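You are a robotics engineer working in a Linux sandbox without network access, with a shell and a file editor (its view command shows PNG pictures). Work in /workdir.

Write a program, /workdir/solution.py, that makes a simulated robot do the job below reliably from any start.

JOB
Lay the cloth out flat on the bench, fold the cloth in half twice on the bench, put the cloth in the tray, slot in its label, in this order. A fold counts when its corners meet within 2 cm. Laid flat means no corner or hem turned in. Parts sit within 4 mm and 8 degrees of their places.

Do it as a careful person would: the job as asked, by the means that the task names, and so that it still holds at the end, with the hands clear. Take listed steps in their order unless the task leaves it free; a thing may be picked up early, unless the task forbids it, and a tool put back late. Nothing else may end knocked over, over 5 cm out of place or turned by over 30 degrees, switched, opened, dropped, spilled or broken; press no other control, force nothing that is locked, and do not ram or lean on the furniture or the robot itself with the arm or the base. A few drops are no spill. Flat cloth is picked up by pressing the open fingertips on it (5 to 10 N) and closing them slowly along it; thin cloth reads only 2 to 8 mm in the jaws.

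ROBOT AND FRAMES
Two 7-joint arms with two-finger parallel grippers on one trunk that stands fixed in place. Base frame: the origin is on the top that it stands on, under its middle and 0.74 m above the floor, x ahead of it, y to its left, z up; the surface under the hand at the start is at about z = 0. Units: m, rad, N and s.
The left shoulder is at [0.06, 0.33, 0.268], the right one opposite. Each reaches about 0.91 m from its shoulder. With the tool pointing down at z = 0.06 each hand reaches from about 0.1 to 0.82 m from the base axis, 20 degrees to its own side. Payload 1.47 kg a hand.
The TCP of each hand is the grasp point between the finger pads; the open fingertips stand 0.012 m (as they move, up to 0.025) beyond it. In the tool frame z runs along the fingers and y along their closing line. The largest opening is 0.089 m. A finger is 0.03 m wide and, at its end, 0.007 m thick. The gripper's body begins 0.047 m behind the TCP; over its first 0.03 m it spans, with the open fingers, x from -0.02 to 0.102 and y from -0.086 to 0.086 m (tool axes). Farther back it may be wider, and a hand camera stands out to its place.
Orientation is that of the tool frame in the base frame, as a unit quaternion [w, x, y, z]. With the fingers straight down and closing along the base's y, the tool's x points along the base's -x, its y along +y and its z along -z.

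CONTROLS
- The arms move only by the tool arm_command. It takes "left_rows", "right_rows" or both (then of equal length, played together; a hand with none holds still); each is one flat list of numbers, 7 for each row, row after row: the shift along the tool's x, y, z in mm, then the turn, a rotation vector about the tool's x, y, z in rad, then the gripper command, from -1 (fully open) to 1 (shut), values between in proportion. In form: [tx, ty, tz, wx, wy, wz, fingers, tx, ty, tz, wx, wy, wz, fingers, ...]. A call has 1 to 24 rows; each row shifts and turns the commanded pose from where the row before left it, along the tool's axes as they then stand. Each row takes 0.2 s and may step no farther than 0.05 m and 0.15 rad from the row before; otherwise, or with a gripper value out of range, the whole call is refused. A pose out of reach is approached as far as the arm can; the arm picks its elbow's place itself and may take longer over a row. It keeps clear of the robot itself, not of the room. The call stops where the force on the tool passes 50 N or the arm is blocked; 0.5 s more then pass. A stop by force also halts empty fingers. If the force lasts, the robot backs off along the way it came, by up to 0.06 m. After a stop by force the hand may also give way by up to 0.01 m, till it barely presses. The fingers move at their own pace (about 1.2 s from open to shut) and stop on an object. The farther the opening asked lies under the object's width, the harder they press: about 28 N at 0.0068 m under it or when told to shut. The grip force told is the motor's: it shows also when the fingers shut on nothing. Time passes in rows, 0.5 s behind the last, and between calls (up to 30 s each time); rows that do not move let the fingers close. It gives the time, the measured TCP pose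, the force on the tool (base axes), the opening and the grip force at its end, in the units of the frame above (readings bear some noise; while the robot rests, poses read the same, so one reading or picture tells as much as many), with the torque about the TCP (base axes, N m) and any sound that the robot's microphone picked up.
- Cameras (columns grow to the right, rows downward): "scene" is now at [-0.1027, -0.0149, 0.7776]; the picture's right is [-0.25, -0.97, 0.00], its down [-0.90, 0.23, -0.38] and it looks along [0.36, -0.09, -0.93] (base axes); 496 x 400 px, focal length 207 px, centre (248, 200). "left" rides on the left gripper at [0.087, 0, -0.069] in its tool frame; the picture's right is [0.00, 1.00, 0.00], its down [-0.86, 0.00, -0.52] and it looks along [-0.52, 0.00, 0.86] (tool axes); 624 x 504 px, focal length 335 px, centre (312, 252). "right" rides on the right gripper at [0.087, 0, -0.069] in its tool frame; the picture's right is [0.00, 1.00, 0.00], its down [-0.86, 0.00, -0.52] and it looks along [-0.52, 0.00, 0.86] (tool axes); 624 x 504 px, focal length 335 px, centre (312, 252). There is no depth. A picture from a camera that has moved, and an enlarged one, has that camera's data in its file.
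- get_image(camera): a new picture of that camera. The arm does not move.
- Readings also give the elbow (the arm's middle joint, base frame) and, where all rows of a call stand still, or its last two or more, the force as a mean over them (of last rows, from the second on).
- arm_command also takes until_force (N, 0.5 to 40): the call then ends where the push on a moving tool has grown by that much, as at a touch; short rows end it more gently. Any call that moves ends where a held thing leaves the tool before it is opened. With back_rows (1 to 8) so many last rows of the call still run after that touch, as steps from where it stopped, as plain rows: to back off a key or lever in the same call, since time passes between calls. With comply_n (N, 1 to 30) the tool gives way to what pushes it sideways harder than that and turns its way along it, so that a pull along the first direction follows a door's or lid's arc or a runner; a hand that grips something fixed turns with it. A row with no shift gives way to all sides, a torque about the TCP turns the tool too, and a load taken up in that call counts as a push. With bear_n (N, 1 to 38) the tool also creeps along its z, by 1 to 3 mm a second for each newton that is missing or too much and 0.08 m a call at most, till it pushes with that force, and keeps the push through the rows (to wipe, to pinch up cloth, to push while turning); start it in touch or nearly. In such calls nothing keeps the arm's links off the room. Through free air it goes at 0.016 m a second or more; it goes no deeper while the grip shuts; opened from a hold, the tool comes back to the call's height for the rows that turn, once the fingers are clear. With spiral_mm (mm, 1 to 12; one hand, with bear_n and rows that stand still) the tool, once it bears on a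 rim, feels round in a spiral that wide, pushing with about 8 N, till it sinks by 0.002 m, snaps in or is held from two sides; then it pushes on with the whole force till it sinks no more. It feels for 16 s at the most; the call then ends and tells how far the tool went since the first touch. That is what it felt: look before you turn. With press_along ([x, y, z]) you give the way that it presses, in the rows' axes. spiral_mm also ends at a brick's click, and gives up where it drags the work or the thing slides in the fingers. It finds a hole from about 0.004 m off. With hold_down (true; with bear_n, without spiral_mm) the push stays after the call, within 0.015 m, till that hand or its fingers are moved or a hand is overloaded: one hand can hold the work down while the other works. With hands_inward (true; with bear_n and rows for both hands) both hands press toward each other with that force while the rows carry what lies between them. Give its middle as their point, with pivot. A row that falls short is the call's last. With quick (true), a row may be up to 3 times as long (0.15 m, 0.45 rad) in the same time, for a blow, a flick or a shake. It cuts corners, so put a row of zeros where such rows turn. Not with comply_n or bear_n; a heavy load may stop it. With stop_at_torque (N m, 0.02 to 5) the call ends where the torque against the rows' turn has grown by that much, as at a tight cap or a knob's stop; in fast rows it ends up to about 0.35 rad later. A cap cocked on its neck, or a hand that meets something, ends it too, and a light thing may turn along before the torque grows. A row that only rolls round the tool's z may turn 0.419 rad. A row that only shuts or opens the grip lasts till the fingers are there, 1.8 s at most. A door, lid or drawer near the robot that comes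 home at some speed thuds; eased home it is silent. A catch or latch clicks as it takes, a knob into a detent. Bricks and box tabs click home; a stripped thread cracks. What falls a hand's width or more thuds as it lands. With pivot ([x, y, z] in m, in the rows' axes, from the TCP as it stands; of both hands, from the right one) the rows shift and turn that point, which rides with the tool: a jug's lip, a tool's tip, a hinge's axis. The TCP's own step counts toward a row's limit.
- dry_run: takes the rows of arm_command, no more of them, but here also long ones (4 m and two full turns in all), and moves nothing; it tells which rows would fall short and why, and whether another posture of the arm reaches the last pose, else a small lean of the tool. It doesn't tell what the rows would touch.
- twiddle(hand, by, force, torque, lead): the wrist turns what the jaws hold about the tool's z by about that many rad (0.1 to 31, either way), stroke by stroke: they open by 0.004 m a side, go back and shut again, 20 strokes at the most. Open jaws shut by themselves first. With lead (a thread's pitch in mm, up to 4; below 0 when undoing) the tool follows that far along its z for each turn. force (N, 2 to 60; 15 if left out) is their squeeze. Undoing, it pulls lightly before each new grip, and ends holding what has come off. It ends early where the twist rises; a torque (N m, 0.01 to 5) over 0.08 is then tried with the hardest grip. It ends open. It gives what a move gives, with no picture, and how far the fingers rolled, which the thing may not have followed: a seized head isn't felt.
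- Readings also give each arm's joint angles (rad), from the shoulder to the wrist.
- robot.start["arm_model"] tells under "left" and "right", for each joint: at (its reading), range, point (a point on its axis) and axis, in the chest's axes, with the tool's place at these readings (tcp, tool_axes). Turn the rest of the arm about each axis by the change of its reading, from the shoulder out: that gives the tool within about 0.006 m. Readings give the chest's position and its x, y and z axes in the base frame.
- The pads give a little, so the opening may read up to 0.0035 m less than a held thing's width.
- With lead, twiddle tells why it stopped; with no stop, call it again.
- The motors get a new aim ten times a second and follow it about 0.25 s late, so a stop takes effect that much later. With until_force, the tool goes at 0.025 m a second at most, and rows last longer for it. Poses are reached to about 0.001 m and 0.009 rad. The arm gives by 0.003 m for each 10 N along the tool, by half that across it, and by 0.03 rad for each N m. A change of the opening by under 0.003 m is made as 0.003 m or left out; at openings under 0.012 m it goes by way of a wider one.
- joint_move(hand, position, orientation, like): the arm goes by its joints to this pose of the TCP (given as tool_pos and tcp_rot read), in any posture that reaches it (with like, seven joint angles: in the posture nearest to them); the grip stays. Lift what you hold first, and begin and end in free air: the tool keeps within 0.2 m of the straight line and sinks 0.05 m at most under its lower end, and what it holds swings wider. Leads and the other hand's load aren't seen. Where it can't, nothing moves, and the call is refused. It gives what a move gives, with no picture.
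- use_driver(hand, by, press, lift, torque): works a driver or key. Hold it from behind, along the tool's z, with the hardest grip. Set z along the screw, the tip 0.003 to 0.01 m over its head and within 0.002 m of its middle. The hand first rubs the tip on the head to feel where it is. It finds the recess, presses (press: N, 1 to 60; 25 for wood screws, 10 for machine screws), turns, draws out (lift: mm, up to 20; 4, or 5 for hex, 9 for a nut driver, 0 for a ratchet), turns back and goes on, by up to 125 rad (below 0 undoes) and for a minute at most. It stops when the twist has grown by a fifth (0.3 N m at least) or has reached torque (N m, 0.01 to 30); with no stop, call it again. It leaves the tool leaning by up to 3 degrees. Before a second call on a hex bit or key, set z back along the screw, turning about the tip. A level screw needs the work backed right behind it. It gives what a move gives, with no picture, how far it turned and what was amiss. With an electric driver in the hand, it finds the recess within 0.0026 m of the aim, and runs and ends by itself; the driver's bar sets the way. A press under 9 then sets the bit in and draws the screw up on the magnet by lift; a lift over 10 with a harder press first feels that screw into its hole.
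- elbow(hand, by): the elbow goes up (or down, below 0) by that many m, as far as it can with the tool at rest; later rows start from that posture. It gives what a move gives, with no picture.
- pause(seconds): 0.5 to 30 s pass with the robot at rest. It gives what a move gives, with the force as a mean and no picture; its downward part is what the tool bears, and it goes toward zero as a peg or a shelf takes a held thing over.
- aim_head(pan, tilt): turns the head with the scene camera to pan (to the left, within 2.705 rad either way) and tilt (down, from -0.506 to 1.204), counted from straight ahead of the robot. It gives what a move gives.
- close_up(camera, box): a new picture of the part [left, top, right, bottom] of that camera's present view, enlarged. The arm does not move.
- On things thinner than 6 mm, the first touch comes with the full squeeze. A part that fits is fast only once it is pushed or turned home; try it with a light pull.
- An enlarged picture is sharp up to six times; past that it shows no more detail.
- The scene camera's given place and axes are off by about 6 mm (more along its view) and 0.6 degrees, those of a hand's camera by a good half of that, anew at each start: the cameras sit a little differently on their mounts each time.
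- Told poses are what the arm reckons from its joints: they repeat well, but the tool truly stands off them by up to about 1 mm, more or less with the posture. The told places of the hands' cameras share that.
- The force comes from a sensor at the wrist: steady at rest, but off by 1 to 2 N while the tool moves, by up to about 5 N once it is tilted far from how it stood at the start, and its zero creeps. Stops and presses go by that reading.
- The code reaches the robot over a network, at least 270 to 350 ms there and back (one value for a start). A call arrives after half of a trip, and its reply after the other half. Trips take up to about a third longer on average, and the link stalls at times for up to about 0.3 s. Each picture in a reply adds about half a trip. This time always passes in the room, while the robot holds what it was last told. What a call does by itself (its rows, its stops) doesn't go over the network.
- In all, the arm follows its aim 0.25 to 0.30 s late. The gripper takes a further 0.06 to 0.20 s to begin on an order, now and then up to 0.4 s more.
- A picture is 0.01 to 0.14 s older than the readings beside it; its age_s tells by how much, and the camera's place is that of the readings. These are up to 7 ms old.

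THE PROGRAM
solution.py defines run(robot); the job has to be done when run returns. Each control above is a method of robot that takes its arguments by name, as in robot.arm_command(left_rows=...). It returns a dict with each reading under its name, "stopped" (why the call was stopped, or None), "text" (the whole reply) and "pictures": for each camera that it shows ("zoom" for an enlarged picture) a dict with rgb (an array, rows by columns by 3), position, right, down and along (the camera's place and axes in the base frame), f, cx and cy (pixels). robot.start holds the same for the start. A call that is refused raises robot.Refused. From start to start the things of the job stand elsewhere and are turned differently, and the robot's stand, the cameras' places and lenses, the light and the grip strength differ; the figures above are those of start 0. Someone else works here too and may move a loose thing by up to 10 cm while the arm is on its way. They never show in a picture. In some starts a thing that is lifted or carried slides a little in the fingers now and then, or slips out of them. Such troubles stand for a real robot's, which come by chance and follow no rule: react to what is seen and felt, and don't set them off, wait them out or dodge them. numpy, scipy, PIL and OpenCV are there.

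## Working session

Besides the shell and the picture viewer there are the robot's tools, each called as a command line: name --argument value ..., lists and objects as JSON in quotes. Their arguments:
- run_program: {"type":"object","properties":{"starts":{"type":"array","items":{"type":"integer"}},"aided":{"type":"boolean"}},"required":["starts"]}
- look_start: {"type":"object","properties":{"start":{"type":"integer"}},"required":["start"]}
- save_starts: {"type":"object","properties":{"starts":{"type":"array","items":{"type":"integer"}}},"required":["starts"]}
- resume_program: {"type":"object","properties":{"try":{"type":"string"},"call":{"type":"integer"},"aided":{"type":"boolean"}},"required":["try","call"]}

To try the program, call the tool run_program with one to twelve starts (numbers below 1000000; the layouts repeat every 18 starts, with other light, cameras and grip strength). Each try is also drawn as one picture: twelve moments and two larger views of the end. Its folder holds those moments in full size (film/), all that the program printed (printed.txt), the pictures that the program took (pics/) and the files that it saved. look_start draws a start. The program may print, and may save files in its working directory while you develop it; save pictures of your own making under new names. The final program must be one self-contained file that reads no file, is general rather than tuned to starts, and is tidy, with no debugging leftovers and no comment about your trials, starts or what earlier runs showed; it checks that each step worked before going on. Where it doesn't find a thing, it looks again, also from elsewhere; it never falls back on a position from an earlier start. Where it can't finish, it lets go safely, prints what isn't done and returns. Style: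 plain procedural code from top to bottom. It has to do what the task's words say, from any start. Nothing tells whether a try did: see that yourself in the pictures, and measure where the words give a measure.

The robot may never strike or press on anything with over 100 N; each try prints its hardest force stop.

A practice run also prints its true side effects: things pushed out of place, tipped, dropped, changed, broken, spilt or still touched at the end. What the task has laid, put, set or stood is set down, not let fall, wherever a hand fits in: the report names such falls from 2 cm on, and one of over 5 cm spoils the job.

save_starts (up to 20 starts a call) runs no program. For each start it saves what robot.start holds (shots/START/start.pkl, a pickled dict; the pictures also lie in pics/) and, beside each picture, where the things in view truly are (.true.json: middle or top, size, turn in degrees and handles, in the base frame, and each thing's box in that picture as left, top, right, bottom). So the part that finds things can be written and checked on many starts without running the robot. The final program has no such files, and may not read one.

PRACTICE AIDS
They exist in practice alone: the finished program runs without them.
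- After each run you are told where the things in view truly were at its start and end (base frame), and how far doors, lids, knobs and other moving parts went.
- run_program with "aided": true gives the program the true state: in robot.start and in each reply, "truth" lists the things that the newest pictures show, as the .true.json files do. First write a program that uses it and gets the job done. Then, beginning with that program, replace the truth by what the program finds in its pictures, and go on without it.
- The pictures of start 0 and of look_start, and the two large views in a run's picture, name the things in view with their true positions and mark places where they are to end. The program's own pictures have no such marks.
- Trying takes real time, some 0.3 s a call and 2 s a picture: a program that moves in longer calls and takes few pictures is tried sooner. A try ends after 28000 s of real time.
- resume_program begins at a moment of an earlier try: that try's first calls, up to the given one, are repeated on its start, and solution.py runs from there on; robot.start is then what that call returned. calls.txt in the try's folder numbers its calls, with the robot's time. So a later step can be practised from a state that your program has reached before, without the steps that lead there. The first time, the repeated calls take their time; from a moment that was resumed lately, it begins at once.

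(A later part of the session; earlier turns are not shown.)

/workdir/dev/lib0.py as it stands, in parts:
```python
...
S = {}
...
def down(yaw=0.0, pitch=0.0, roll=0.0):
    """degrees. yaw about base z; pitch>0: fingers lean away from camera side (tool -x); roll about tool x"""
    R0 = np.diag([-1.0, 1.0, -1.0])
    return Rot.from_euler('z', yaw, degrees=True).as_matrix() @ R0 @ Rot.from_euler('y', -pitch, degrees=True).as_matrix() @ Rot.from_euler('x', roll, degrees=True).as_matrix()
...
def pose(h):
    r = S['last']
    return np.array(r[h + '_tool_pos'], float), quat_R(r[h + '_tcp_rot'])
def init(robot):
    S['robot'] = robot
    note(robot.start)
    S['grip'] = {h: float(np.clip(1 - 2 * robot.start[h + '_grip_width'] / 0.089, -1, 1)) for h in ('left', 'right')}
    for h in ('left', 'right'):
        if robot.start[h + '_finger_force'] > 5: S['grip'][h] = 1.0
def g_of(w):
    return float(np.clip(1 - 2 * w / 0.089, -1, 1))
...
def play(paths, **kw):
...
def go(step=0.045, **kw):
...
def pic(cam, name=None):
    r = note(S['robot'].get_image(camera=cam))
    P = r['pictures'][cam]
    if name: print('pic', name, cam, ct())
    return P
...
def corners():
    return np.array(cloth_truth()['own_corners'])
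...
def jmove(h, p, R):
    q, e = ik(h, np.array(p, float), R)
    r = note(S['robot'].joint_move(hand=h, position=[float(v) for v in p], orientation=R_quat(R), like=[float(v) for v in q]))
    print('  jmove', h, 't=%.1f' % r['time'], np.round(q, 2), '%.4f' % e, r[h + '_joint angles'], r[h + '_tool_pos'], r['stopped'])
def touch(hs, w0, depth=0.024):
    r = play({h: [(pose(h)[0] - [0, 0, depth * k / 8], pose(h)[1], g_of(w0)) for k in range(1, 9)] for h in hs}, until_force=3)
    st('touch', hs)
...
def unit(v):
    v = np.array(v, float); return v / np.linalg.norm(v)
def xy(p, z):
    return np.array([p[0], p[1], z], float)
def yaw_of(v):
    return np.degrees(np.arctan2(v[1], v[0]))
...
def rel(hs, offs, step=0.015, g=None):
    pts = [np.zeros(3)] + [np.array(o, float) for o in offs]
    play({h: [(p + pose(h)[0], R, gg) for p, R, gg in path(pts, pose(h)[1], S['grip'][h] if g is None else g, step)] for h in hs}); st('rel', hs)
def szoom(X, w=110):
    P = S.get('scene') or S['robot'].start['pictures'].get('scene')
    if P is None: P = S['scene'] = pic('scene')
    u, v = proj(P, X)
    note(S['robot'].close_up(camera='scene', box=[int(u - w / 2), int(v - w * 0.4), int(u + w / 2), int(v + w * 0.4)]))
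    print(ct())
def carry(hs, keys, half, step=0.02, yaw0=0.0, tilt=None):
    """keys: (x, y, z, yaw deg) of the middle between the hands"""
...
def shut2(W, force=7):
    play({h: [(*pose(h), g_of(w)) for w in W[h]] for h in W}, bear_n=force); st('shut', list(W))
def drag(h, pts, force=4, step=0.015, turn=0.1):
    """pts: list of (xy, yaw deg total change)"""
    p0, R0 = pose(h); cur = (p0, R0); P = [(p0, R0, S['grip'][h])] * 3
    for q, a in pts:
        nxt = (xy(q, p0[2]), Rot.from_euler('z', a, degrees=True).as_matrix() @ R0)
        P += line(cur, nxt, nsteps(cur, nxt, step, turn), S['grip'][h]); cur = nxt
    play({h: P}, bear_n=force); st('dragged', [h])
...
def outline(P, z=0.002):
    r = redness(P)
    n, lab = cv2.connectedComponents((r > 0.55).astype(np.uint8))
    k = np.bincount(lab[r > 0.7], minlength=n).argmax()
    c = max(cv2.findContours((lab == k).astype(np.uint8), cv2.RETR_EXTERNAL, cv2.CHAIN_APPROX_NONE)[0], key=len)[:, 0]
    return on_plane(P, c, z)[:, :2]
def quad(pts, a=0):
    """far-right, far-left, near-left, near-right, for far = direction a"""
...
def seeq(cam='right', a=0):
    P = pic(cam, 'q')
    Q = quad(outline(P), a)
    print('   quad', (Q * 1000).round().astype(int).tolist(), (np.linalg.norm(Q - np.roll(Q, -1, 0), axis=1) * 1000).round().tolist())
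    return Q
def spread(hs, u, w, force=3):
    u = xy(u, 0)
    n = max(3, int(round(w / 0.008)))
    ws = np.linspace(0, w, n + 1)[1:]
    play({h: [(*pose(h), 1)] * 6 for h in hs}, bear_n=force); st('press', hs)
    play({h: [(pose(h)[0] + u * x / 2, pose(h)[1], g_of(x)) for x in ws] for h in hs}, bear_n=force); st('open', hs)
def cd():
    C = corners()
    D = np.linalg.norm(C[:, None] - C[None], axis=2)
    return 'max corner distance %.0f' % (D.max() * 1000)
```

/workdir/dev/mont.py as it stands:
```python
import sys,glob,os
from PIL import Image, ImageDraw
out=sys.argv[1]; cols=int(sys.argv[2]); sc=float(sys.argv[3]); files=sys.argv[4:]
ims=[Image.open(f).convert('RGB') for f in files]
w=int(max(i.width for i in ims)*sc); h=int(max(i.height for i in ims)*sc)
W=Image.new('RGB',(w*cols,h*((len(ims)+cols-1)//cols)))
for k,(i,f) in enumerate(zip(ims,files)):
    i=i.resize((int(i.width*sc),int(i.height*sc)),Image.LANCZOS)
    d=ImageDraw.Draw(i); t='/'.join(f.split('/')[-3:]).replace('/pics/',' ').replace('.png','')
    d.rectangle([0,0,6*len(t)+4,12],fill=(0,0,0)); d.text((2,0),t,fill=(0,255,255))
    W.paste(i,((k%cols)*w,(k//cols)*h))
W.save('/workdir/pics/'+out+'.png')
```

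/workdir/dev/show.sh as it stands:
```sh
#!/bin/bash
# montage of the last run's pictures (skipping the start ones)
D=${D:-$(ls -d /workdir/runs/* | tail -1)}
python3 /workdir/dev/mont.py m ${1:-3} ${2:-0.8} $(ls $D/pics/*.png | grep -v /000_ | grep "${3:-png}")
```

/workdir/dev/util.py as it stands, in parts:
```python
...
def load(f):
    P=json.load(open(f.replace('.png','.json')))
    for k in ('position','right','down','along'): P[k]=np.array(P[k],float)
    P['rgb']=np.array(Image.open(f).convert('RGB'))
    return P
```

View /workdir/pics/m.png

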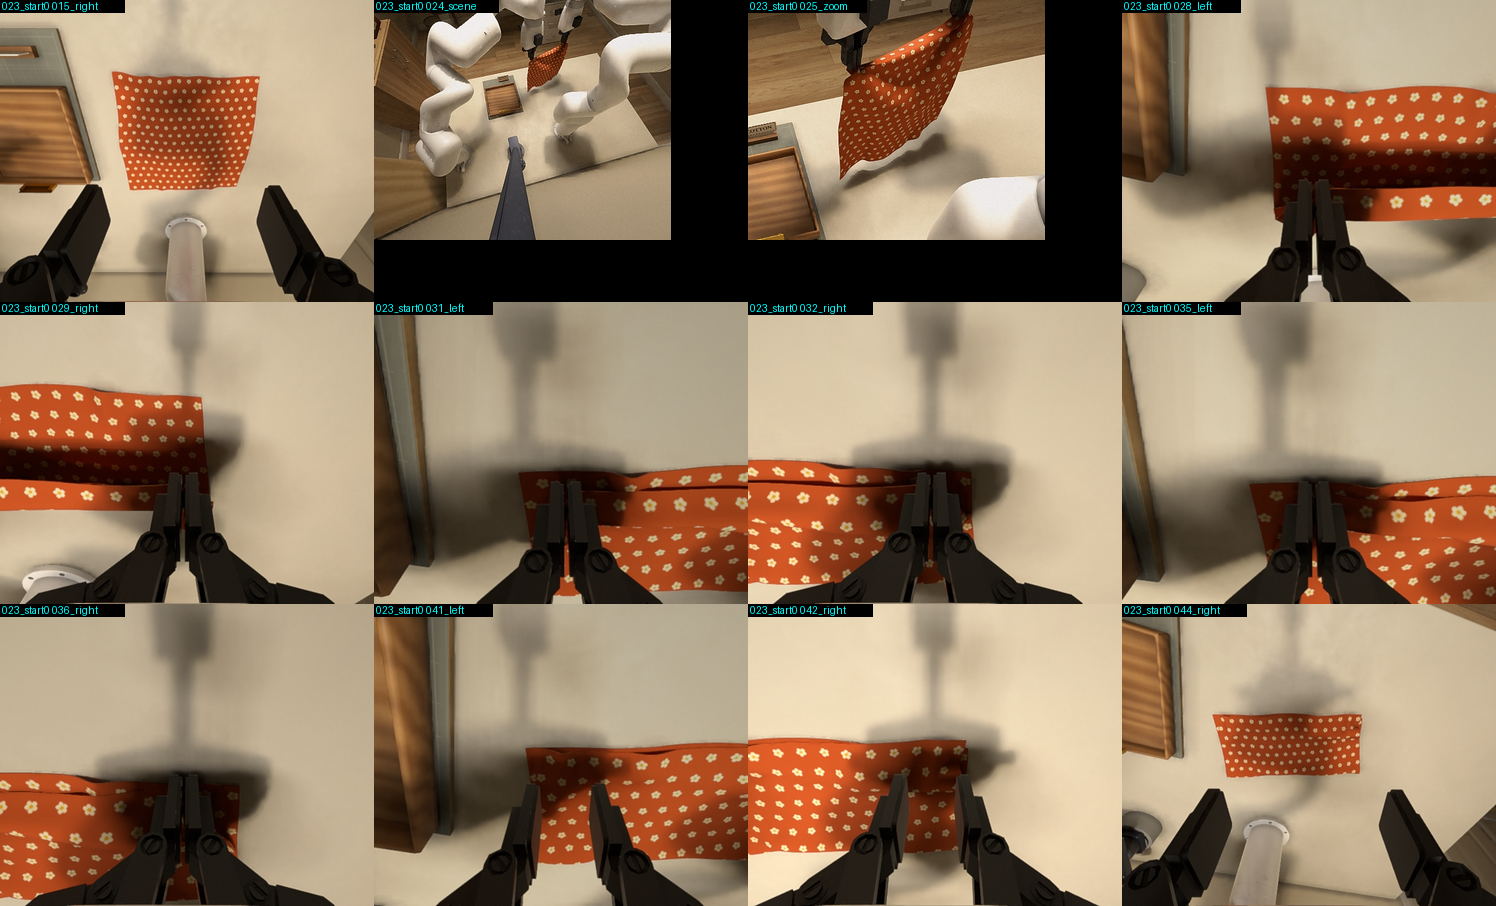

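```bash
cd /workdir/dev; cat > e20.py <<'E'
def run(robot):
    init(robot)
    Q=quad(outline(robot.start['pictures']['right']),18)
    p=Q.mean(0); a=yaw_of(Q[1]+Q[2]-Q[0]-Q[3]); w=0.06
    go(right=(xy(p,0.10),down(a),g_of(w)))
    go(right=(xy(p,0.035),None))
    touch(['right'],w)
    drag('right',[(p+[0.02,0],180-a),([0.41,-0.25],180-a)])
    go(right=(xy(pose('right')[0],0.10),None,-1))
    go(right=([0.50,-0.27,0.22],down(180)))
    seeq()
    jmove('left',[0.42,-0.10,0.12],down(270,25))
    pic('left')
    seeq()
E
cat lib0.py e20.py > ../solution.py
```

```text
(no output)
```

resume_program --try "023_start0" --call 34 --aided true

```text
start 0: the program ran to its end; ended at 97 s after 10 calls; force stops 0; side effects: none; picture: runs/024_start0/film.png
truly, at the start (base frame, m): cloth middle [0.198, -0.669, 0.006], its own corners [[0.308, -0.799, 0.003], [0.356, -0.597, 0.005], [0.068, -0.557, 0.001], [0.05, -0.694, 0.001]], 60% lying open; bench top [0.225, -0.22, 0.0], turned 90.0 degrees; tray top [0.38, 0.01, 0.014], turned 90.0 degrees; label card middle [0.55, -0.03, 0.035], turned 90.0 degrees; tray middle [0.38, 0.01, 0.037], turned 90.0 degrees; fabric project board middle [0.42, 0.01, 0.012], turned 90.0 degrees
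truly, at the end (base frame, m): cloth middle [0.412, -0.25, 0.002], its own corners [[0.554, -0.179, 0.001], [0.268, -0.18, 0.002], [0.264, -0.181, 0.001], [0.557, -0.195, 0.001]], 49% lying open; bench top [0.225, -0.22, 0.0], turned 90.0 degrees; tray top [0.38, 0.01, 0.014], turned 90.0 degrees; label card middle [0.55, -0.03, 0.035], turned 90.0 degrees; tray middle [0.38, 0.01, 0.037], turned 90.0 degrees; fabric project board middle [0.42, 0.01, 0.012], turned 90.0 degrees
  go right t=80.2 [ 0.3464 -0.325   0.1   ] err mm [ 0.6 -0.7  0.1] rot 0.006 F [0.0, 0.0, 0.0] w 0.0601 0.1
  go right t=81.5 [ 0.3464 -0.325   0.035 ] err mm [-0.3  0.1  0. ] rot 0.003 F [0.0, -0.1, 0.0] w 0.0601 0.0
stopped: stopped in row 6 (right hand): the force on the tool changed by as muc
   touch right t=83.7 [0.3467, -0.3248, 0.0225] F [0.3, -0.2, 1.3] w 0.0601 0.5
   dragged right t=88.9 [0.4093, -0.2497, 0.0223] F [-0.5, -0.9, 3.5] w 0.0601 1.0
  go right t=90.3 [ 0.4093 -0.2497  0.1   ] err mm [-0.1  0.5 -1.8] rot 0.002 F [-0.3, -0.1, 0.0] w 0.0888 0.1
  go right t=92.8 [ 0.5  -0.27  0.22] err mm [ 0.2 -0.2  0.4] rot 0.007 F [-0.1, -0.1, 0.0] w 0.0888 0.1
pic q right open 0.49 top 0.012 C [[554, -179, 1], [268, -180, 2], [264, -181, 1], [557, -195, 1]] sides [286.0, 4.0, 293.0, 16.0] {}
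   quad [[559, -322], [558, -179], [274, -180], [266, -323]] [144.0, 283.0, 144.0, 293.0]
  jmove left t=95.4 [ 0.82  0.28 -0.    2.12  0.64  0.5   1.85] 0.0000 [0.831, 0.283, -0.012, 2.119, 0.654, 0.506, 1.854] [0.4191, -0.101, 0.1197] None
pic q right open 0.49 top 0.012 C [[554, -179, 1], [268, -180, 2], [264, -181, 1], [557, -195, 1]] sides [286.0, 4.0, 293.0, 16.0] {}
   quad [[559, -322], [558, -179], [274, -180], [266, -323]] [144.0, 283.0, 144.0, 293.0]
```

```bash
cd /workdir; tail -1 $(ls -d runs/* | tail -1)/calls.txt; dev/show.sh 2 1
```

```text
44 96.2 s get_image
```

View /workdir/pics/m.png

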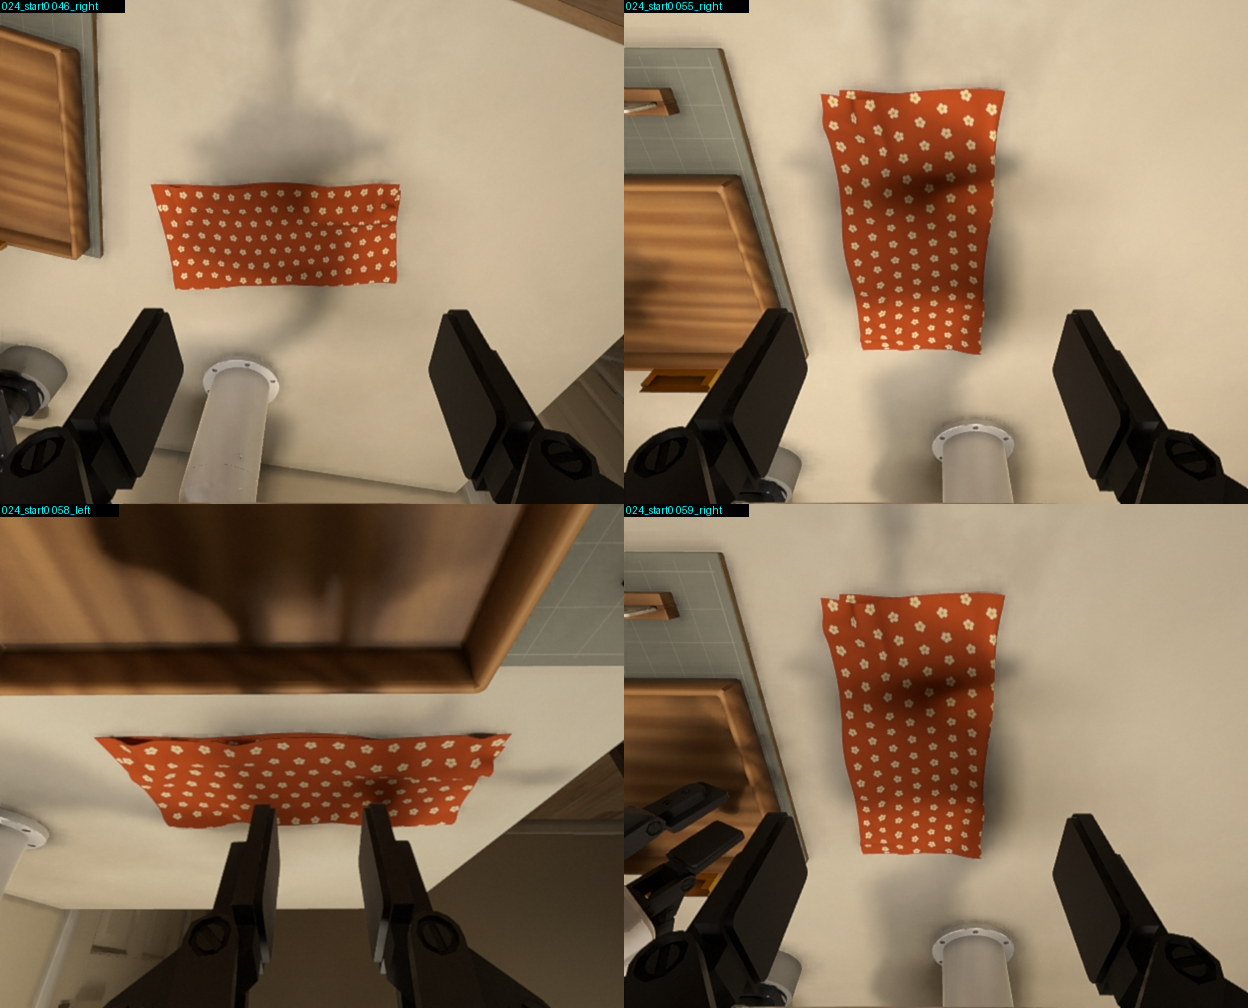

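```bash
cd /workdir/dev; cat > e21.py <<'E'
def run(robot):
    init(robot)
    Q=quad(outline(robot.start['pictures']['right']))
    u=unit(Q[0]+Q[1]-Q[2]-Q[3]); v=np.array([-u[1],u[0]]); a=yaw_of(u)
    C=corners()[:,:2]
    m=Q.mean(0); m[0]=0.412
    wid=0.14
    half=wid/2-0.022
    Y={'left':270,'right':90}; T={'left':12,'right':12}
    hs=['left','right']
    W={h:[.06,.06,.05,.04,.03,.02,0,0,0] for h in hs}
    go(right=(xy(m-v*0.07,0.10),down(90+a,12),g_of(0.06)))
    S['grip']['left']=g_of(0.06)
    carry(hs,[(*m,0.09,a),(*m,0.04,a)],half,0.03,Y,T)
    for h in hs: touch([h],0.06)
    def z2(s=False):
        pic('left','a'); pic('right')
        if s: szoom([0.42,-0.25,0.05],130)
    shut2(W)
    half=np.linalg.norm(pose('left')[0]-pose('right')[0])/2-0.001
    z2()
    o=m-u*0.04
    carry(hs,[(*m,0.05,a),(*o,0.17,a)],half,0.015,Y,T)
    z2()
    carry(hs,[(*(o+u*0.015),0.15,a),(*(o+u*0.14),0.045,a),(*(o+u*0.15),0.035,a)],half,0.012,Y,T)
    z2()
    play({h:[(*pose(h),g_of(0.04))]*3 for h in hs})
    rel(hs,[[0,0,0.06]])
    z2()
    go(left=([0.45,-0.05,0.2],None))
    go(right=([0.52,-0.27,0.18],down(180),-1))
    seeq(); print(cd())
E
cat lib0.py e21.py > ../solution.py
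```

```text
(no output)
```

resume_program --try "024_start0" --call 44 --aided true

```text
start 0: the program ran to its end; ended at 138 s after 20 calls; force stops 0; side effects: none; picture: runs/025_start0/film.png
truly, at the start (base frame, m): cloth middle [0.198, -0.669, 0.006], its own corners [[0.308, -0.799, 0.003], [0.356, -0.597, 0.005], [0.068, -0.557, 0.001], [0.05, -0.694, 0.001]], 60% lying open; bench top [0.225, -0.22, 0.0], turned 90.0 degrees; tray top [0.38, 0.01, 0.014], turned 90.0 degrees; label card middle [0.55, -0.03, 0.035], turned 90.0 degrees; tray middle [0.38, 0.01, 0.037], turned 90.0 degrees; fabric project board middle [0.42, 0.01, 0.012], turned 90.0 degrees
truly, at the end (base frame, m): cloth middle [0.473, -0.251, 0.003], its own corners [[0.411, -0.17, 0.001], [0.4, -0.182, 0.002], [0.397, -0.183, 0.001], [0.402, -0.197, 0.001]], 26% lying open; bench top [0.225, -0.22, 0.0], turned 90.0 degrees; tray top [0.38, 0.01, 0.014], turned 90.0 degrees; label card middle [0.55, -0.03, 0.035], turned 90.0 degrees; tray middle [0.38, 0.01, 0.037], turned 90.0 degrees; fabric project board middle [0.42, 0.01, 0.012], turned 90.0 degrees
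  go right t=99.7 [ 0.4121 -0.3207  0.1   ] err mm [-0.  -0.5 -1. ] rot 0.001 F [0.2, -0.2, -0.1] w 0.0601 0.1
   carry left t=101.7 [0.4139, -0.2026, 0.0406] F [-0.3, -0.4, 0.6] w 0.0597 0.0
   carry right t=101.7 [0.4125, -0.2981, 0.0403] F [0.0, -0.2, 0.1] w 0.0601 0.0
stopped: stopped in row 7 (left hand): the force on the tool changed by as much
   touch left t=104.0 [0.4127, -0.2024, 0.0255] F [-0.3, -0.5, 1.2] w 0.0597 0.2
stopped: stopped in row 7 (right hand): the force on the tool changed by as muc
   touch right t=106.3 [0.4127, -0.298, 0.025] F [-0.1, -0.3, 1.2] w 0.0601 0.1
   shut left t=115.6 [0.414, -0.2043, 0.0286] F [-0.6, 0.2, 7.9] w 0.0033 3.8
   shut right t=115.6 [0.4129, -0.2983, 0.0284] F [-0.6, 0.0, 7.3] w 0.0036 10.6
pic a left open 0.41 top 0.028 C [[526, -174, 1], [295, -182, 2], [291, -183, 1], [532, -195, 1]] sides [231.0, 4.0, 241.0, 22.0] {}
   carry left t=119.8 [0.3714, -0.2038, 0.1646] F [-0.8, 0.0, 0.1] w 0.0033 4.0
   carry right t=119.8 [0.3723, -0.2979, 0.1671] F [0.3, 0.0, -0.2] w 0.0033 11.3
pic a left open 0.07 top 0.165 C [[384, -178, 20], [364, -187, 16], [366, -186, 13], [381, -197, 17]] sides [22.0, 4.0, 19.0, 19.0] {}
   carry left t=125.2 [0.5221, -0.2039, 0.0361] F [-0.1, 0.0, 2.7] w 0.0036 4.6
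   carry right t=125.2 [0.5219, -0.296, 0.0356] F [0.0, -0.5, 0.6] w 0.0036 10.6
pic a left open 0.22 top 0.036 C [[412, -170, 1], [400, -181, 2], [398, -182, 1], [402, -197, 1]] sides [16.0, 2.0, 16.0, 29.0] {}
   rel left t=130.0 [0.5215, -0.2038, 0.0943] F [-0.1, 0.0, -0.6] w 0.0396 0.0
   rel right t=130.0 [0.5216, -0.2967, 0.0965] F [0.1, -0.2, -0.2] w 0.0396 0.0
pic a left open 0.26 top 0.017 C [[411, -170, 1], [400, -182, 2], [397, -183, 1], [402, -197, 1]] sides [16.0, 3.0, 15.0, 28.0] {}
  go left t=133.7 [ 0.45 -0.05  0.2 ] err mm [ 1.1 -0.5  0.8] rot 0.003 F [-0.8, -0.4, 0.2] w 0.0396 0.1
  go right t=137.2 [ 0.52 -0.27  0.18] err mm [ 0.9 -0.2 -0.2] rot 0.007 F [-0.3, 0.0, -0.1] w 0.0884 0.1
pic q right open 0.26 top 0.017 C [[411, -170, 1], [400, -182, 2], [397, -183, 1], [402, -197, 1]] sides [16.0, 3.0, 15.0, 28.0] {}
   quad [[547, -319], [544, -174], [403, -173], [396, -329]] [145.0, 140.0, 155.0, 151.0]
max corner distance 28
```

```bash
cd /workdir; tail -1 $(ls -d runs/* | tail -1)/calls.txt; dev/show.sh 4 0.6
```

```text
64 137.5 s get_image
```

View /workdir/pics/m.png

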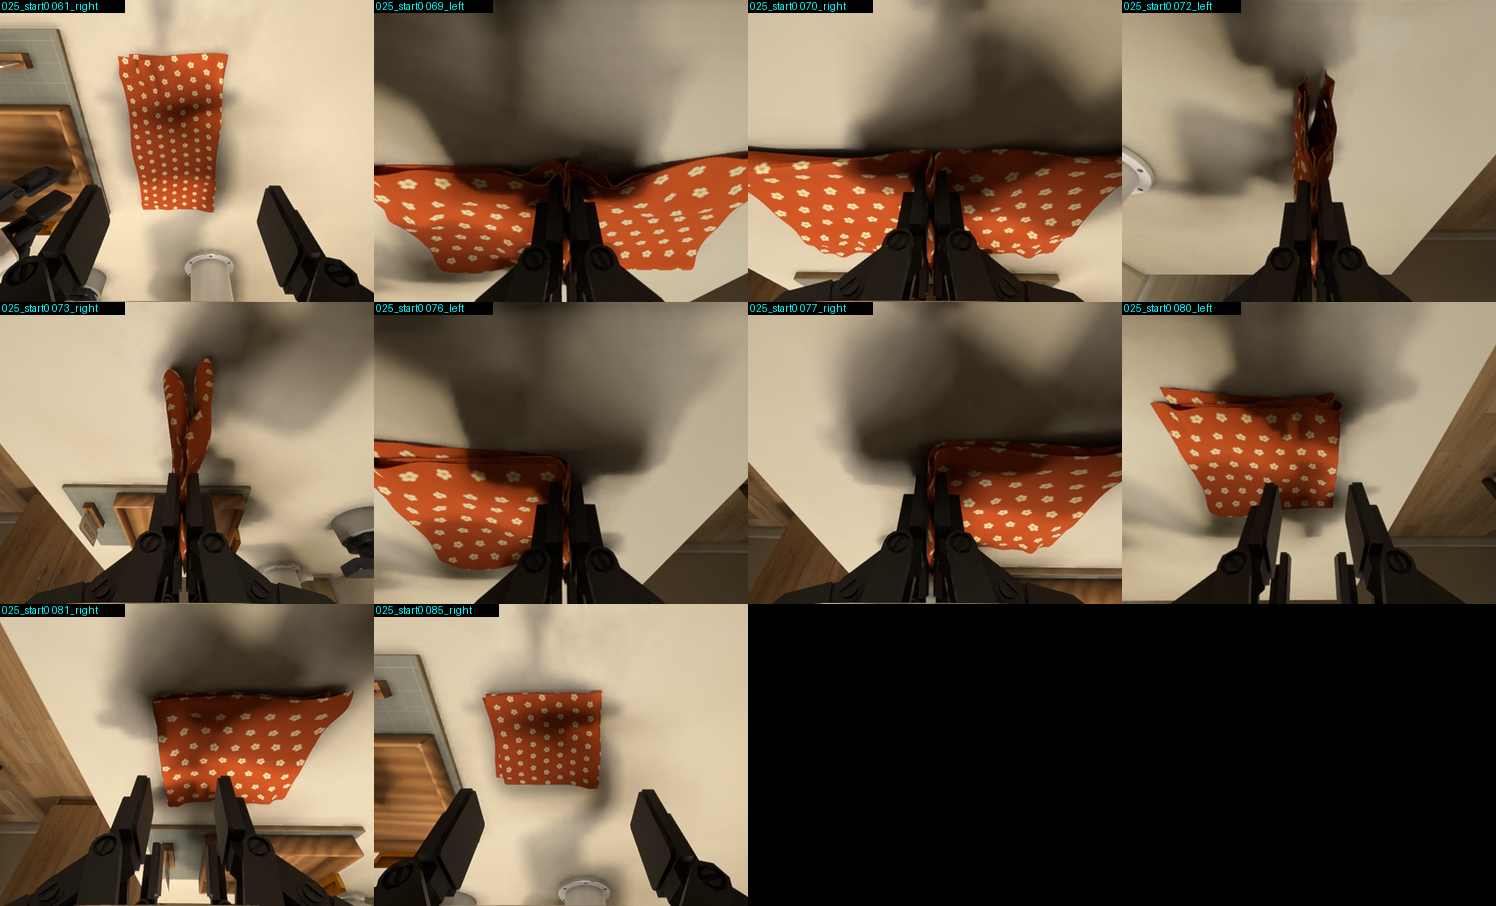

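```bash
cd /workdir/dev; cat > e22.py <<'E'
def run(robot):
    init(robot)
    Q=quad(outline(robot.start['pictures']['right']))
    v=unit(Q[1]-Q[0]); u=np.array([v[1],-v[0]]); a=yaw_of(u)
    w0=0.06
    m=(Q[0]+Q[1])/2-u*(w0/2-0.004)
    half=0.145/2-0.024
    Y={'left':270,'right':90}; T={'left':12,'right':12}
    hs=['left','right']
    W={h:[.06,.06,.05,.04,.03,.02,0,0,0] for h in hs}
    go(right=(xy(m-v*0.07,0.10),down(90+a,12),g_of(w0)))
    S['grip']['left']=g_of(w0)
    carry(hs,[(*m,0.09,a),(*m,0.04,a)],half,0.03,Y,T)
    for h in hs: touch([h],w0)
    def z2(s=False):
        pic('left','a'); pic('right')
        if s: szoom([0.42,-0.25,0.05],130)
    z2()
    shut2(W)
    half=np.linalg.norm(pose('left')[0]-pose('right')[0])/2-0.001
    z2()
    o=m-u*0.06
    carry(hs,[(*m,0.05,a),(*o,0.17,a)],half,0.015,Y,T)
    z2(1)
E
cat lib0.py e22.py > ../solution.py
```

```text
(no output)
```

resume_program --try "025_start0" --call 64 --aided true

```text
start 0: the program ran to its end; ended at 162 s after 14 calls; force stops 0; side effects: cover cotton is still touched; picture: runs/026_start0/film.png
truly, at the start (base frame, m): cloth middle [0.198, -0.669, 0.006], its own corners [[0.308, -0.799, 0.003], [0.356, -0.597, 0.005], [0.068, -0.557, 0.001], [0.05, -0.694, 0.001]], 60% lying open; bench top [0.225, -0.22, 0.0], turned 90.0 degrees; tray top [0.38, 0.01, 0.014], turned 90.0 degrees; label card middle [0.55, -0.03, 0.035], turned 90.0 degrees; tray middle [0.38, 0.01, 0.037], turned 90.0 degrees; fabric project board middle [0.42, 0.01, 0.012], turned 90.0 degrees
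truly, at the end (base frame, m): cloth middle [0.45, -0.252, 0.105], its own corners [[0.457, -0.169, 0.044], [0.436, -0.192, 0.043], [0.435, -0.192, 0.037], [0.45, -0.184, 0.043]], 8% lying open; bench top [0.225, -0.22, 0.0], turned 90.0 degrees; tray top [0.38, 0.01, 0.014], turned 90.0 degrees; label card middle [0.55, -0.03, 0.035], turned 90.0 degrees; fabric project board middle [0.42, 0.01, 0.012], turned 90.0 degrees; tray middle [0.38, 0.01, 0.037], turned 90.0 degrees
  go right t=141.0 [ 0.5204 -0.3172  0.1   ] err mm [-0.4  0.3  0. ] rot 0.004 F [0.2, -0.1, 0.0] w 0.0604 0.1
   carry left t=144.4 [0.519, -0.1974, 0.0394] F [-0.9, -0.4, 0.2] w 0.0597 0.0
   carry right t=144.4 [0.5213, -0.2968, 0.0409] F [0.1, -0.1, -0.3] w 0.0604 0.0
stopped: stopped in row 7 (left hand): the force on the tool changed by as much
   touch left t=146.7 [0.5191, -0.1983, 0.026] F [-0.3, -0.2, 1.3] w 0.0597 0.3
stopped: stopped in row 7 (right hand): the force on the tool changed by as muc
   touch right t=148.9 [0.5212, -0.2965, 0.0257] F [0.3, -0.3, 1.1] w 0.0604 0.0
pic a left open 0.26 top 0.014 C [[411, -170, 1], [399, -182, 2], [397, -183, 1], [401, -197, 1]] sides [17.0, 2.0, 15.0, 29.0] {}
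   shut left t=155.8 [0.5192, -0.201, 0.0294] F [0.1, -2.6, 6.8] w 0.0053 17.1
   shut right t=155.8 [0.5228, -0.2961, 0.029] F [0.1, 1.0, 7.4] w 0.004 27.8
pic a left open 0.18 top 0.034 C [[437, -166, 1], [426, -181, 3], [423, -180, 2], [425, -194, 1]] sides [19.0, 3.0, 14.0, 30.0] {}
   carry left t=159.8 [0.4568, -0.2013, 0.163] F [-0.3, -1.5, 0.3] w 0.0043 27.7
   carry right t=159.8 [0.4581, -0.2952, 0.1656] F [0.2, 1.1, -0.9] w 0.0036 28.1
pic a left open 0.08 top 0.168 C [[459, -168, 44], [435, -192, 43], [434, -192, 37], [448, -184, 43]] sides [34.0, 6.0, 17.0, 19.0] {}
open 0.08 top 0.168 C [[457, -169, 44], [436, -192, 43], [435, -192, 37], [450, -184, 43]] sides [31.0, 6.0, 18.0, 17.0] {}
```

```bash
cd /workdir; tail -1 $(ls -d runs/* | tail -1)/calls.txt; dev/show.sh 4 0.6 'left\|right.p\|zoom'
```

```text
78 161.6 s close_up
```

View /workdir/pics/m.png

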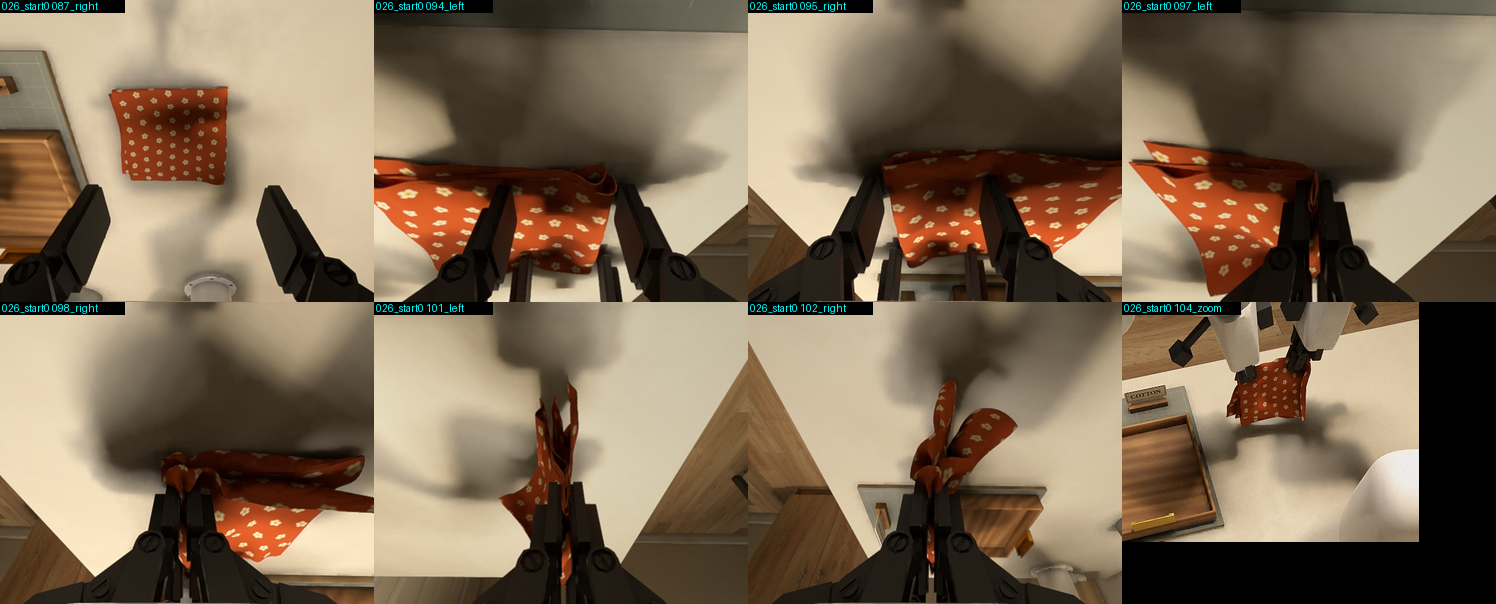

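```bash
cd /workdir/dev; cat > e23.py <<'E'
def run(robot):
    init(robot)
    Q=quad(outline(robot.start['pictures']['right']))
    v=unit(Q[2]-Q[3]); u=np.array([v[1],-v[0]]); a=yaw_of(u)
    w0=0.05
    m=(Q[2]+Q[3])/2+u*(w0/2+0.014)
    half=0.15/2-0.026
    Y={'left':270,'right':90}; T={'left':12,'right':12}
    hs=['left','right']
    W={h:[.05,.05,.04,.03,.02,.012,0,0,0] for h in hs}
    go(right=(xy(m-v*0.07,0.10),down(90+a,12),g_of(w0)))
    S['grip']['left']=g_of(w0)
    carry(hs,[(*m,0.09,a),(*m,0.04,a)],half,0.03,Y,T)
    for h in hs: touch([h],w0)
    def z2(s=False):
        pic('left','a'); pic('right'); print(cd())
        if s: szoom([0.40,-0.1,0.05],130)
    shut2(W)
    half=np.linalg.norm(pose('left')[0]-pose('right')[0])/2-0.001
    z2()
    o=m+u*0.03
    carry(hs,[(*m,0.05,a),(*o,0.18,a)],half,0.015,Y,T)
    z2()
    y=0.01
    carry(hs,[(0.445,y,0.18,0),(0.45,y,0.13,0)],half,0.025,Y,T)
    carry(hs,[(0.44,y,0.11,0),(0.385,y,0.058,0),(0.37,y,0.048,0)],half,0.01,Y,T)
    z2()
    spread(hs,[-1,0],w0)
    rel(hs,[[0,0,0.07]])
    z2()
    go(left=([0.40,0.2,0.2],None))
    go(right=([0.44,-0.0,0.2],down(180),-1))
    seeq(); print(cd())
E
cat lib0.py e23.py > ../solution.py
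```

```text
(no output)
```

resume_program --try "025_start0" --call 64 --aided true

```text
start 0: the program ran to its end; ended at 182 s after 22 calls; force stops 0; side effects: none; picture: runs/027_start0/film.png
truly, at the start (base frame, m): cloth middle [0.198, -0.669, 0.006], its own corners [[0.308, -0.799, 0.003], [0.356, -0.597, 0.005], [0.068, -0.557, 0.001], [0.05, -0.694, 0.001]], 60% lying open; bench top [0.225, -0.22, 0.0], turned 90.0 degrees; tray top [0.38, 0.01, 0.014], turned 90.0 degrees; label card middle [0.55, -0.03, 0.035], turned 90.0 degrees; tray middle [0.38, 0.01, 0.037], turned 90.0 degrees; fabric project board middle [0.42, 0.01, 0.012], turned 90.0 degrees
truly, at the end (base frame, m): cloth middle [0.386, 0.008, 0.021], its own corners [[0.351, 0.039, 0.017], [0.31, 0.068, 0.018], [0.318, 0.064, 0.015], [0.324, 0.057, 0.015]], 22% lying open; bench top [0.225, -0.22, 0.0], turned 90.0 degrees; tray top [0.38, 0.01, 0.014], turned 90.0 degrees; label card middle [0.55, -0.03, 0.035], turned 90.0 degrees; tray middle [0.38, 0.01, 0.037], turned 90.0 degrees; fabric project board middle [0.42, 0.01, 0.012], turned 90.0 degrees
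s much
   touch left t=146.7 [0.4416, -0.2021, 0.0286] F [0.0, -0.4, 1.0] w 0.0495 0.1
stopped: stopped in row 7 (right hand): the force on the tool changed by as muc
   touch right t=148.8 [0.4361, -0.3011, 0.0278] F [0.3, -0.2, 1.4] w 0.0505 0.3
   shut left t=154.3 [0.4445, -0.2052, 0.0303] F [0.1, 0.3, 8.0] w 0.0092 24.0
   shut right t=154.3 [0.4374, -0.3007, 0.0301] F [0.7, -0.3, 6.2] w 0.004 28.3
pic a left open 0.20 top 0.029 C [[425, -175, 1], [423, -185, 8], [421, -188, 1], [413, -202, 0]] sides [12.0, 8.0, 16.0, 30.0] {}
max corner distance 30
   carry left t=159.2 [0.467, -0.2062, 0.1722] F [-0.1, 0.0, -0.1] w 0.0089 24.0
   carry right t=159.2 [0.4642, -0.3006, 0.1764] F [0.0, 0.0, -0.4] w 0.004 27.6
pic a left open 0.07 top 0.175 C [[454, -180, 116], [446, -193, 129], [453, -199, 116], [450, -211, 111]] sides [20.0, 16.0, 13.0, 32.0] {}
max corner distance 32
   carry left t=163.9 [0.4504, 0.0573, 0.1306] F [-0.4, -0.2, 0.1] w 0.0089 23.7
   carry right t=163.9 [0.4511, -0.0366, 0.1308] F [0.2, -0.1, 0.1] w 0.004 28.0
   carry left t=167.4 [0.3698, 0.0573, 0.0485] F [-0.1, 0.0, 1.0] w 0.0089 23.9
   carry right t=167.4 [0.3697, -0.0369, 0.0491] F [0.7, 0.4, 3.1] w 0.004 28.0
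pic a left open 0.19 top 0.048 C [[358, 54, 14], [343, 71, 17], [343, 66, 15], [346, 56, 15]] sides [23.0, 5.0, 10.0, 12.0] {}
max corner distance 24
   press left t=170.5 [0.3699, 0.0565, 0.0457] F [-0.6, 0.2, 2.0] w 0.0089 24.1
   press right t=170.5 [0.3693, -0.0369, 0.0493] F [0.8, 0.2, 2.5] w 0.004 27.7
   open left t=172.6 [0.3446, 0.0561, 0.043] F [0.4, -0.2, 0.8] w 0.0505 0.2
   open right t=172.6 [0.3438, -0.037, 0.0449] F [0.2, -0.2, -0.1] w 0.0495 0.1
   rel left t=174.6 [0.3445, 0.0564, 0.1127] F [-0.4, 0.1, 0.0] w 0.0505 0.1
   rel right t=174.6 [0.3447, -0.0375, 0.1158] F [0.3, 0.0, -0.3] w 0.0495 0.1
pic a left open 0.22 top 0.046 C [[351, 39, 17], [310, 68, 18], [318, 64, 15], [324, 57, 15]] sides [50.0, 9.0, 9.0, 33.0] {}
max corner distance 50
stopped: stopped in row 4 (left hand): the arm was blocked (forearm on somethin
  go left t=178.2 [0.4 0.2 0.2] err mm [ -7.  -15.7 -12.2] rot 0.009 F [-0.2, -0.4, 0.0] w 0.0505 0.1
  go right t=181.7 [ 0.44 -0.    0.2 ] err mm [ 0.4 -0.3  0.1] rot 0.002 F [0.0, 0.1, 0.2] w 0.0884 0.0
pic q right open 0.22 top 0.046 C [[351, 39, 17], [310, 68, 18], [318, 64, 15], [324, 57, 15]] sides [50.0, 9.0, 9.0, 33.0] {}
   quad [[451, -61], [444, 96], [301, 75], [329, -75]] [158.0, 144.0, 153.0, 122.0]
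max corner distance 50
```

```bash
cd /workdir; head -8 $(ls -d runs/* | tail -1)/printed.txt; tail -1 $(ls -d runs/* | tail -1)/calls.txt; dev/show.sh 4 0.6 'left\|right.p\|zoom'
```

```text
  go right t=141.8 [ 0.4348 -0.3218  0.1   ] err mm [ 0.5 -0.2  0.7] rot 0.008 F [0.0, -0.3, -0.2] w 0.0505 0.1
   carry left t=144.6 [0.4418, -0.202, 0.0391] F [-0.6, -0.2, -0.1] w 0.0495 0.1
   carry right t=144.6 [0.436, -0.3009, 0.0398] F [-0.1, -0.1, -0.1] w 0.0505 0.1
stopped: stopped in row 6 (left hand): the force on the tool changed by as much
   touch left t=146.7 [0.4416, -0.2021, 0.0286] F [0.0, -0.4, 1.0] w 0.0495 0.1
stopped: stopped in row 7 (right hand): the force on the tool changed by as muc
   touch right t=148.8 [0.4361, -0.3011, 0.0278] F [0.3, -0.2, 1.4] w 0.0505 0.3
   shut left t=154.3 [0.4445, -0.2052, 0.0303] F [0.1, 0.3, 8.0] w 0.0092 24.0
86 182.0 s get_image
```

View /workdir/pics/m.png

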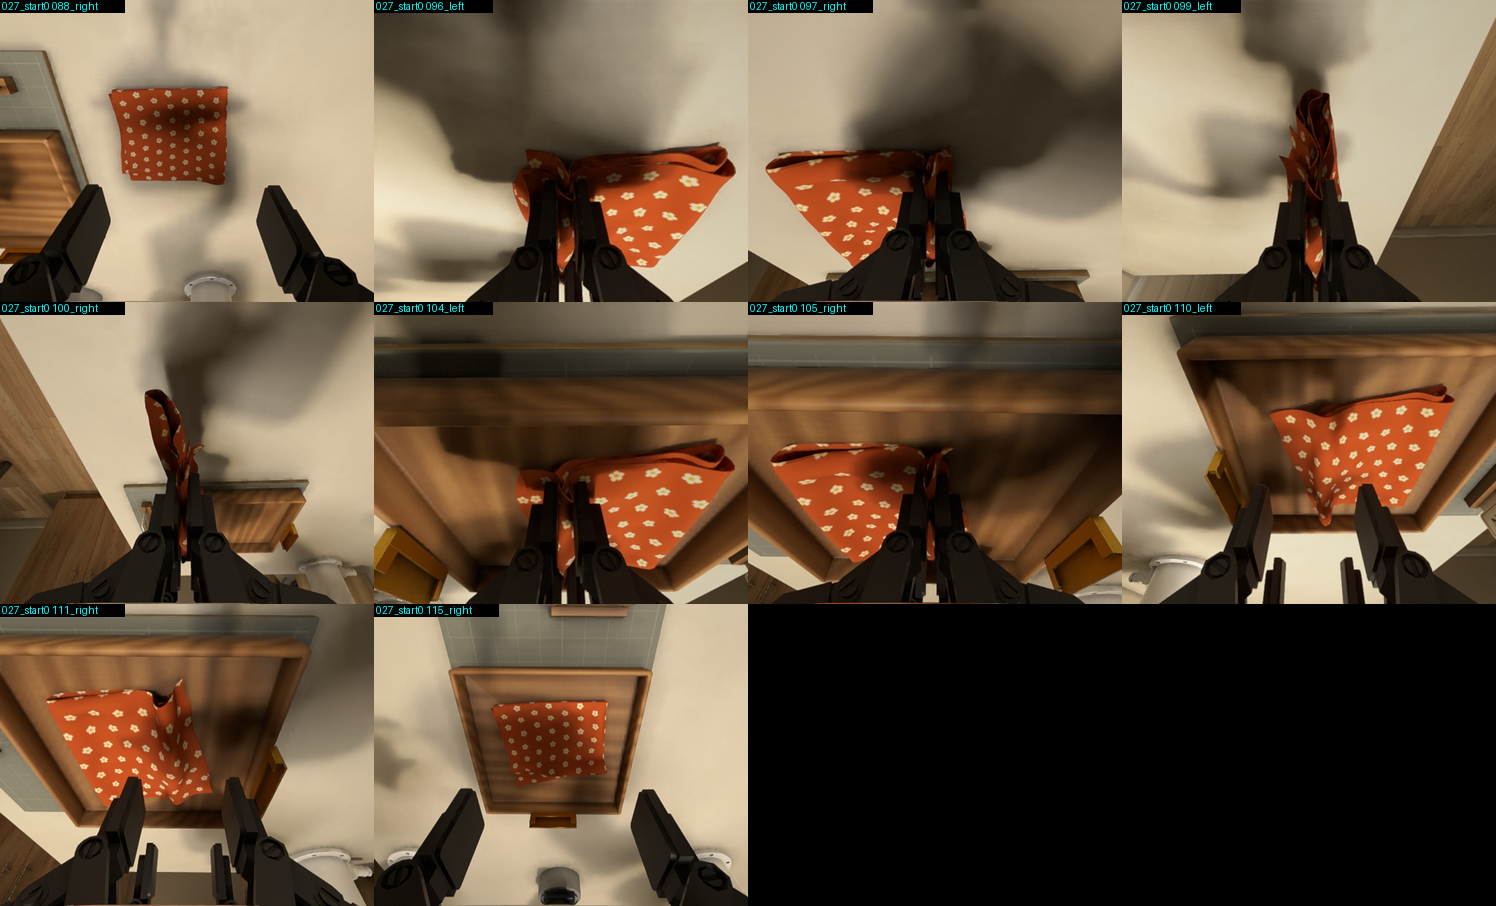

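```bash
cd /workdir; ls runs/027_start0/film; grep -n "blocked" -r runs/027_start0/*.txt; python3 dev/mont.py m 3 1.0 $(ls runs/027_start0/film/*.png | tail -3); python3 - <<'E'
import pickle,numpy as np
for n in (0,1,3,7):
    s=pickle.load(open(f'/workdir/shots/{n}/start.pkl','rb'))
    print(n,[ (k,s[k]) for k in ('left_tool_pos','right_tool_pos','left_joint angles','right_joint angles','head pan, tilt','chest position')])
print(s.keys())
E
```

```text
00_137s.png
01_145s.png
02_145s.png
03_154s.png
04_154s.png
05_164s.png
06_164s.png
07_173s.png
08_173s.png
09_182s.png
10_182s.png
11_182s.png
runs/027_start0/printed.txt:30:stopped: stopped in row 4 (left hand): the arm was blocked (forearm on somethin
0 [('left_tool_pos', [0.3858, -0.0683, 0.3564]), ('right_tool_pos', [0.3904, -0.4211, 0.3447]), ('left_joint angles', [0.845, 0.134, 0.045, 1.511, -0.007, 1.496, -2.251]), ('right_joint angles', [-1.051, -0.574, 0.569, 2.133, 0.298, 1.511, 2.567]), ('head pan, tilt', [-0.255, 1.185]), ('chest position', [0.0, -0.0001, 0.268])]
1 [('left_tool_pos', [0.4616, -0.0304, 0.3465]), ('right_tool_pos', [0.3756, -0.5293, 0.326]), ('left_joint angles', [0.614, 0.227, 0.138, 1.422, -0.031, 1.496, -2.391]), ('right_joint angles', [-1.012, -0.389, 0.367, 2.115, 0.138, 1.393, 2.447]), ('head pan, tilt', [-0.188, 1.222]), ('chest position', [-0.0002, -0.0, 0.2679])]
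3 [('left_tool_pos', [0.4128, 0.3055, 0.2692]), ('right_tool_pos', [0.4468, -0.1194, 0.2513]), ('left_joint angles', [0.487, -0.45, -0.354, 2.327, -0.161, 1.244, -2.925]), ('right_joint angles', [0.607, -0.11, -0.105, 2.094, -0.012, 1.157, -2.632]), ('head pan, tilt', [-0.175, 1.133]), ('chest position', [-0.0002, 0.0001, 0.2681])]
7 [('left_tool_pos', [0.4621, -0.0174, 0.3028]), ('right_tool_pos', [0.4149, -0.4877, 0.3229]), ('left_joint angles', [0.539, 0.183, 0.195, 1.604, -0.037, 1.358, -2.403]), ('right_joint angles', [-1.164, -0.389, 0.616, 2.073, 0.222, 1.396, 2.517]), ('head pan, tilt', [-0.099, 1.218]), ('chest position', [0.0, 0.0001, 0.2681])]
dict_keys(['stopped', 'text', 'time', 'left_tool_pos', 'left_tcp_rot', 'left_wrist_force', 'left_moment', 'left_grip_width', 'left_finger_force', 'left_joint angles', 'left_elbow', 'right_tool_pos', 'right_tcp_rot', 'right_wrist_force', 'right_moment', 'right_grip_width', 'right_finger_force', 'right_joint angles', 'right_elbow', 'chest position', 'chest axes', 'head pan, tilt', 'pictures', 'arm_model'])
```

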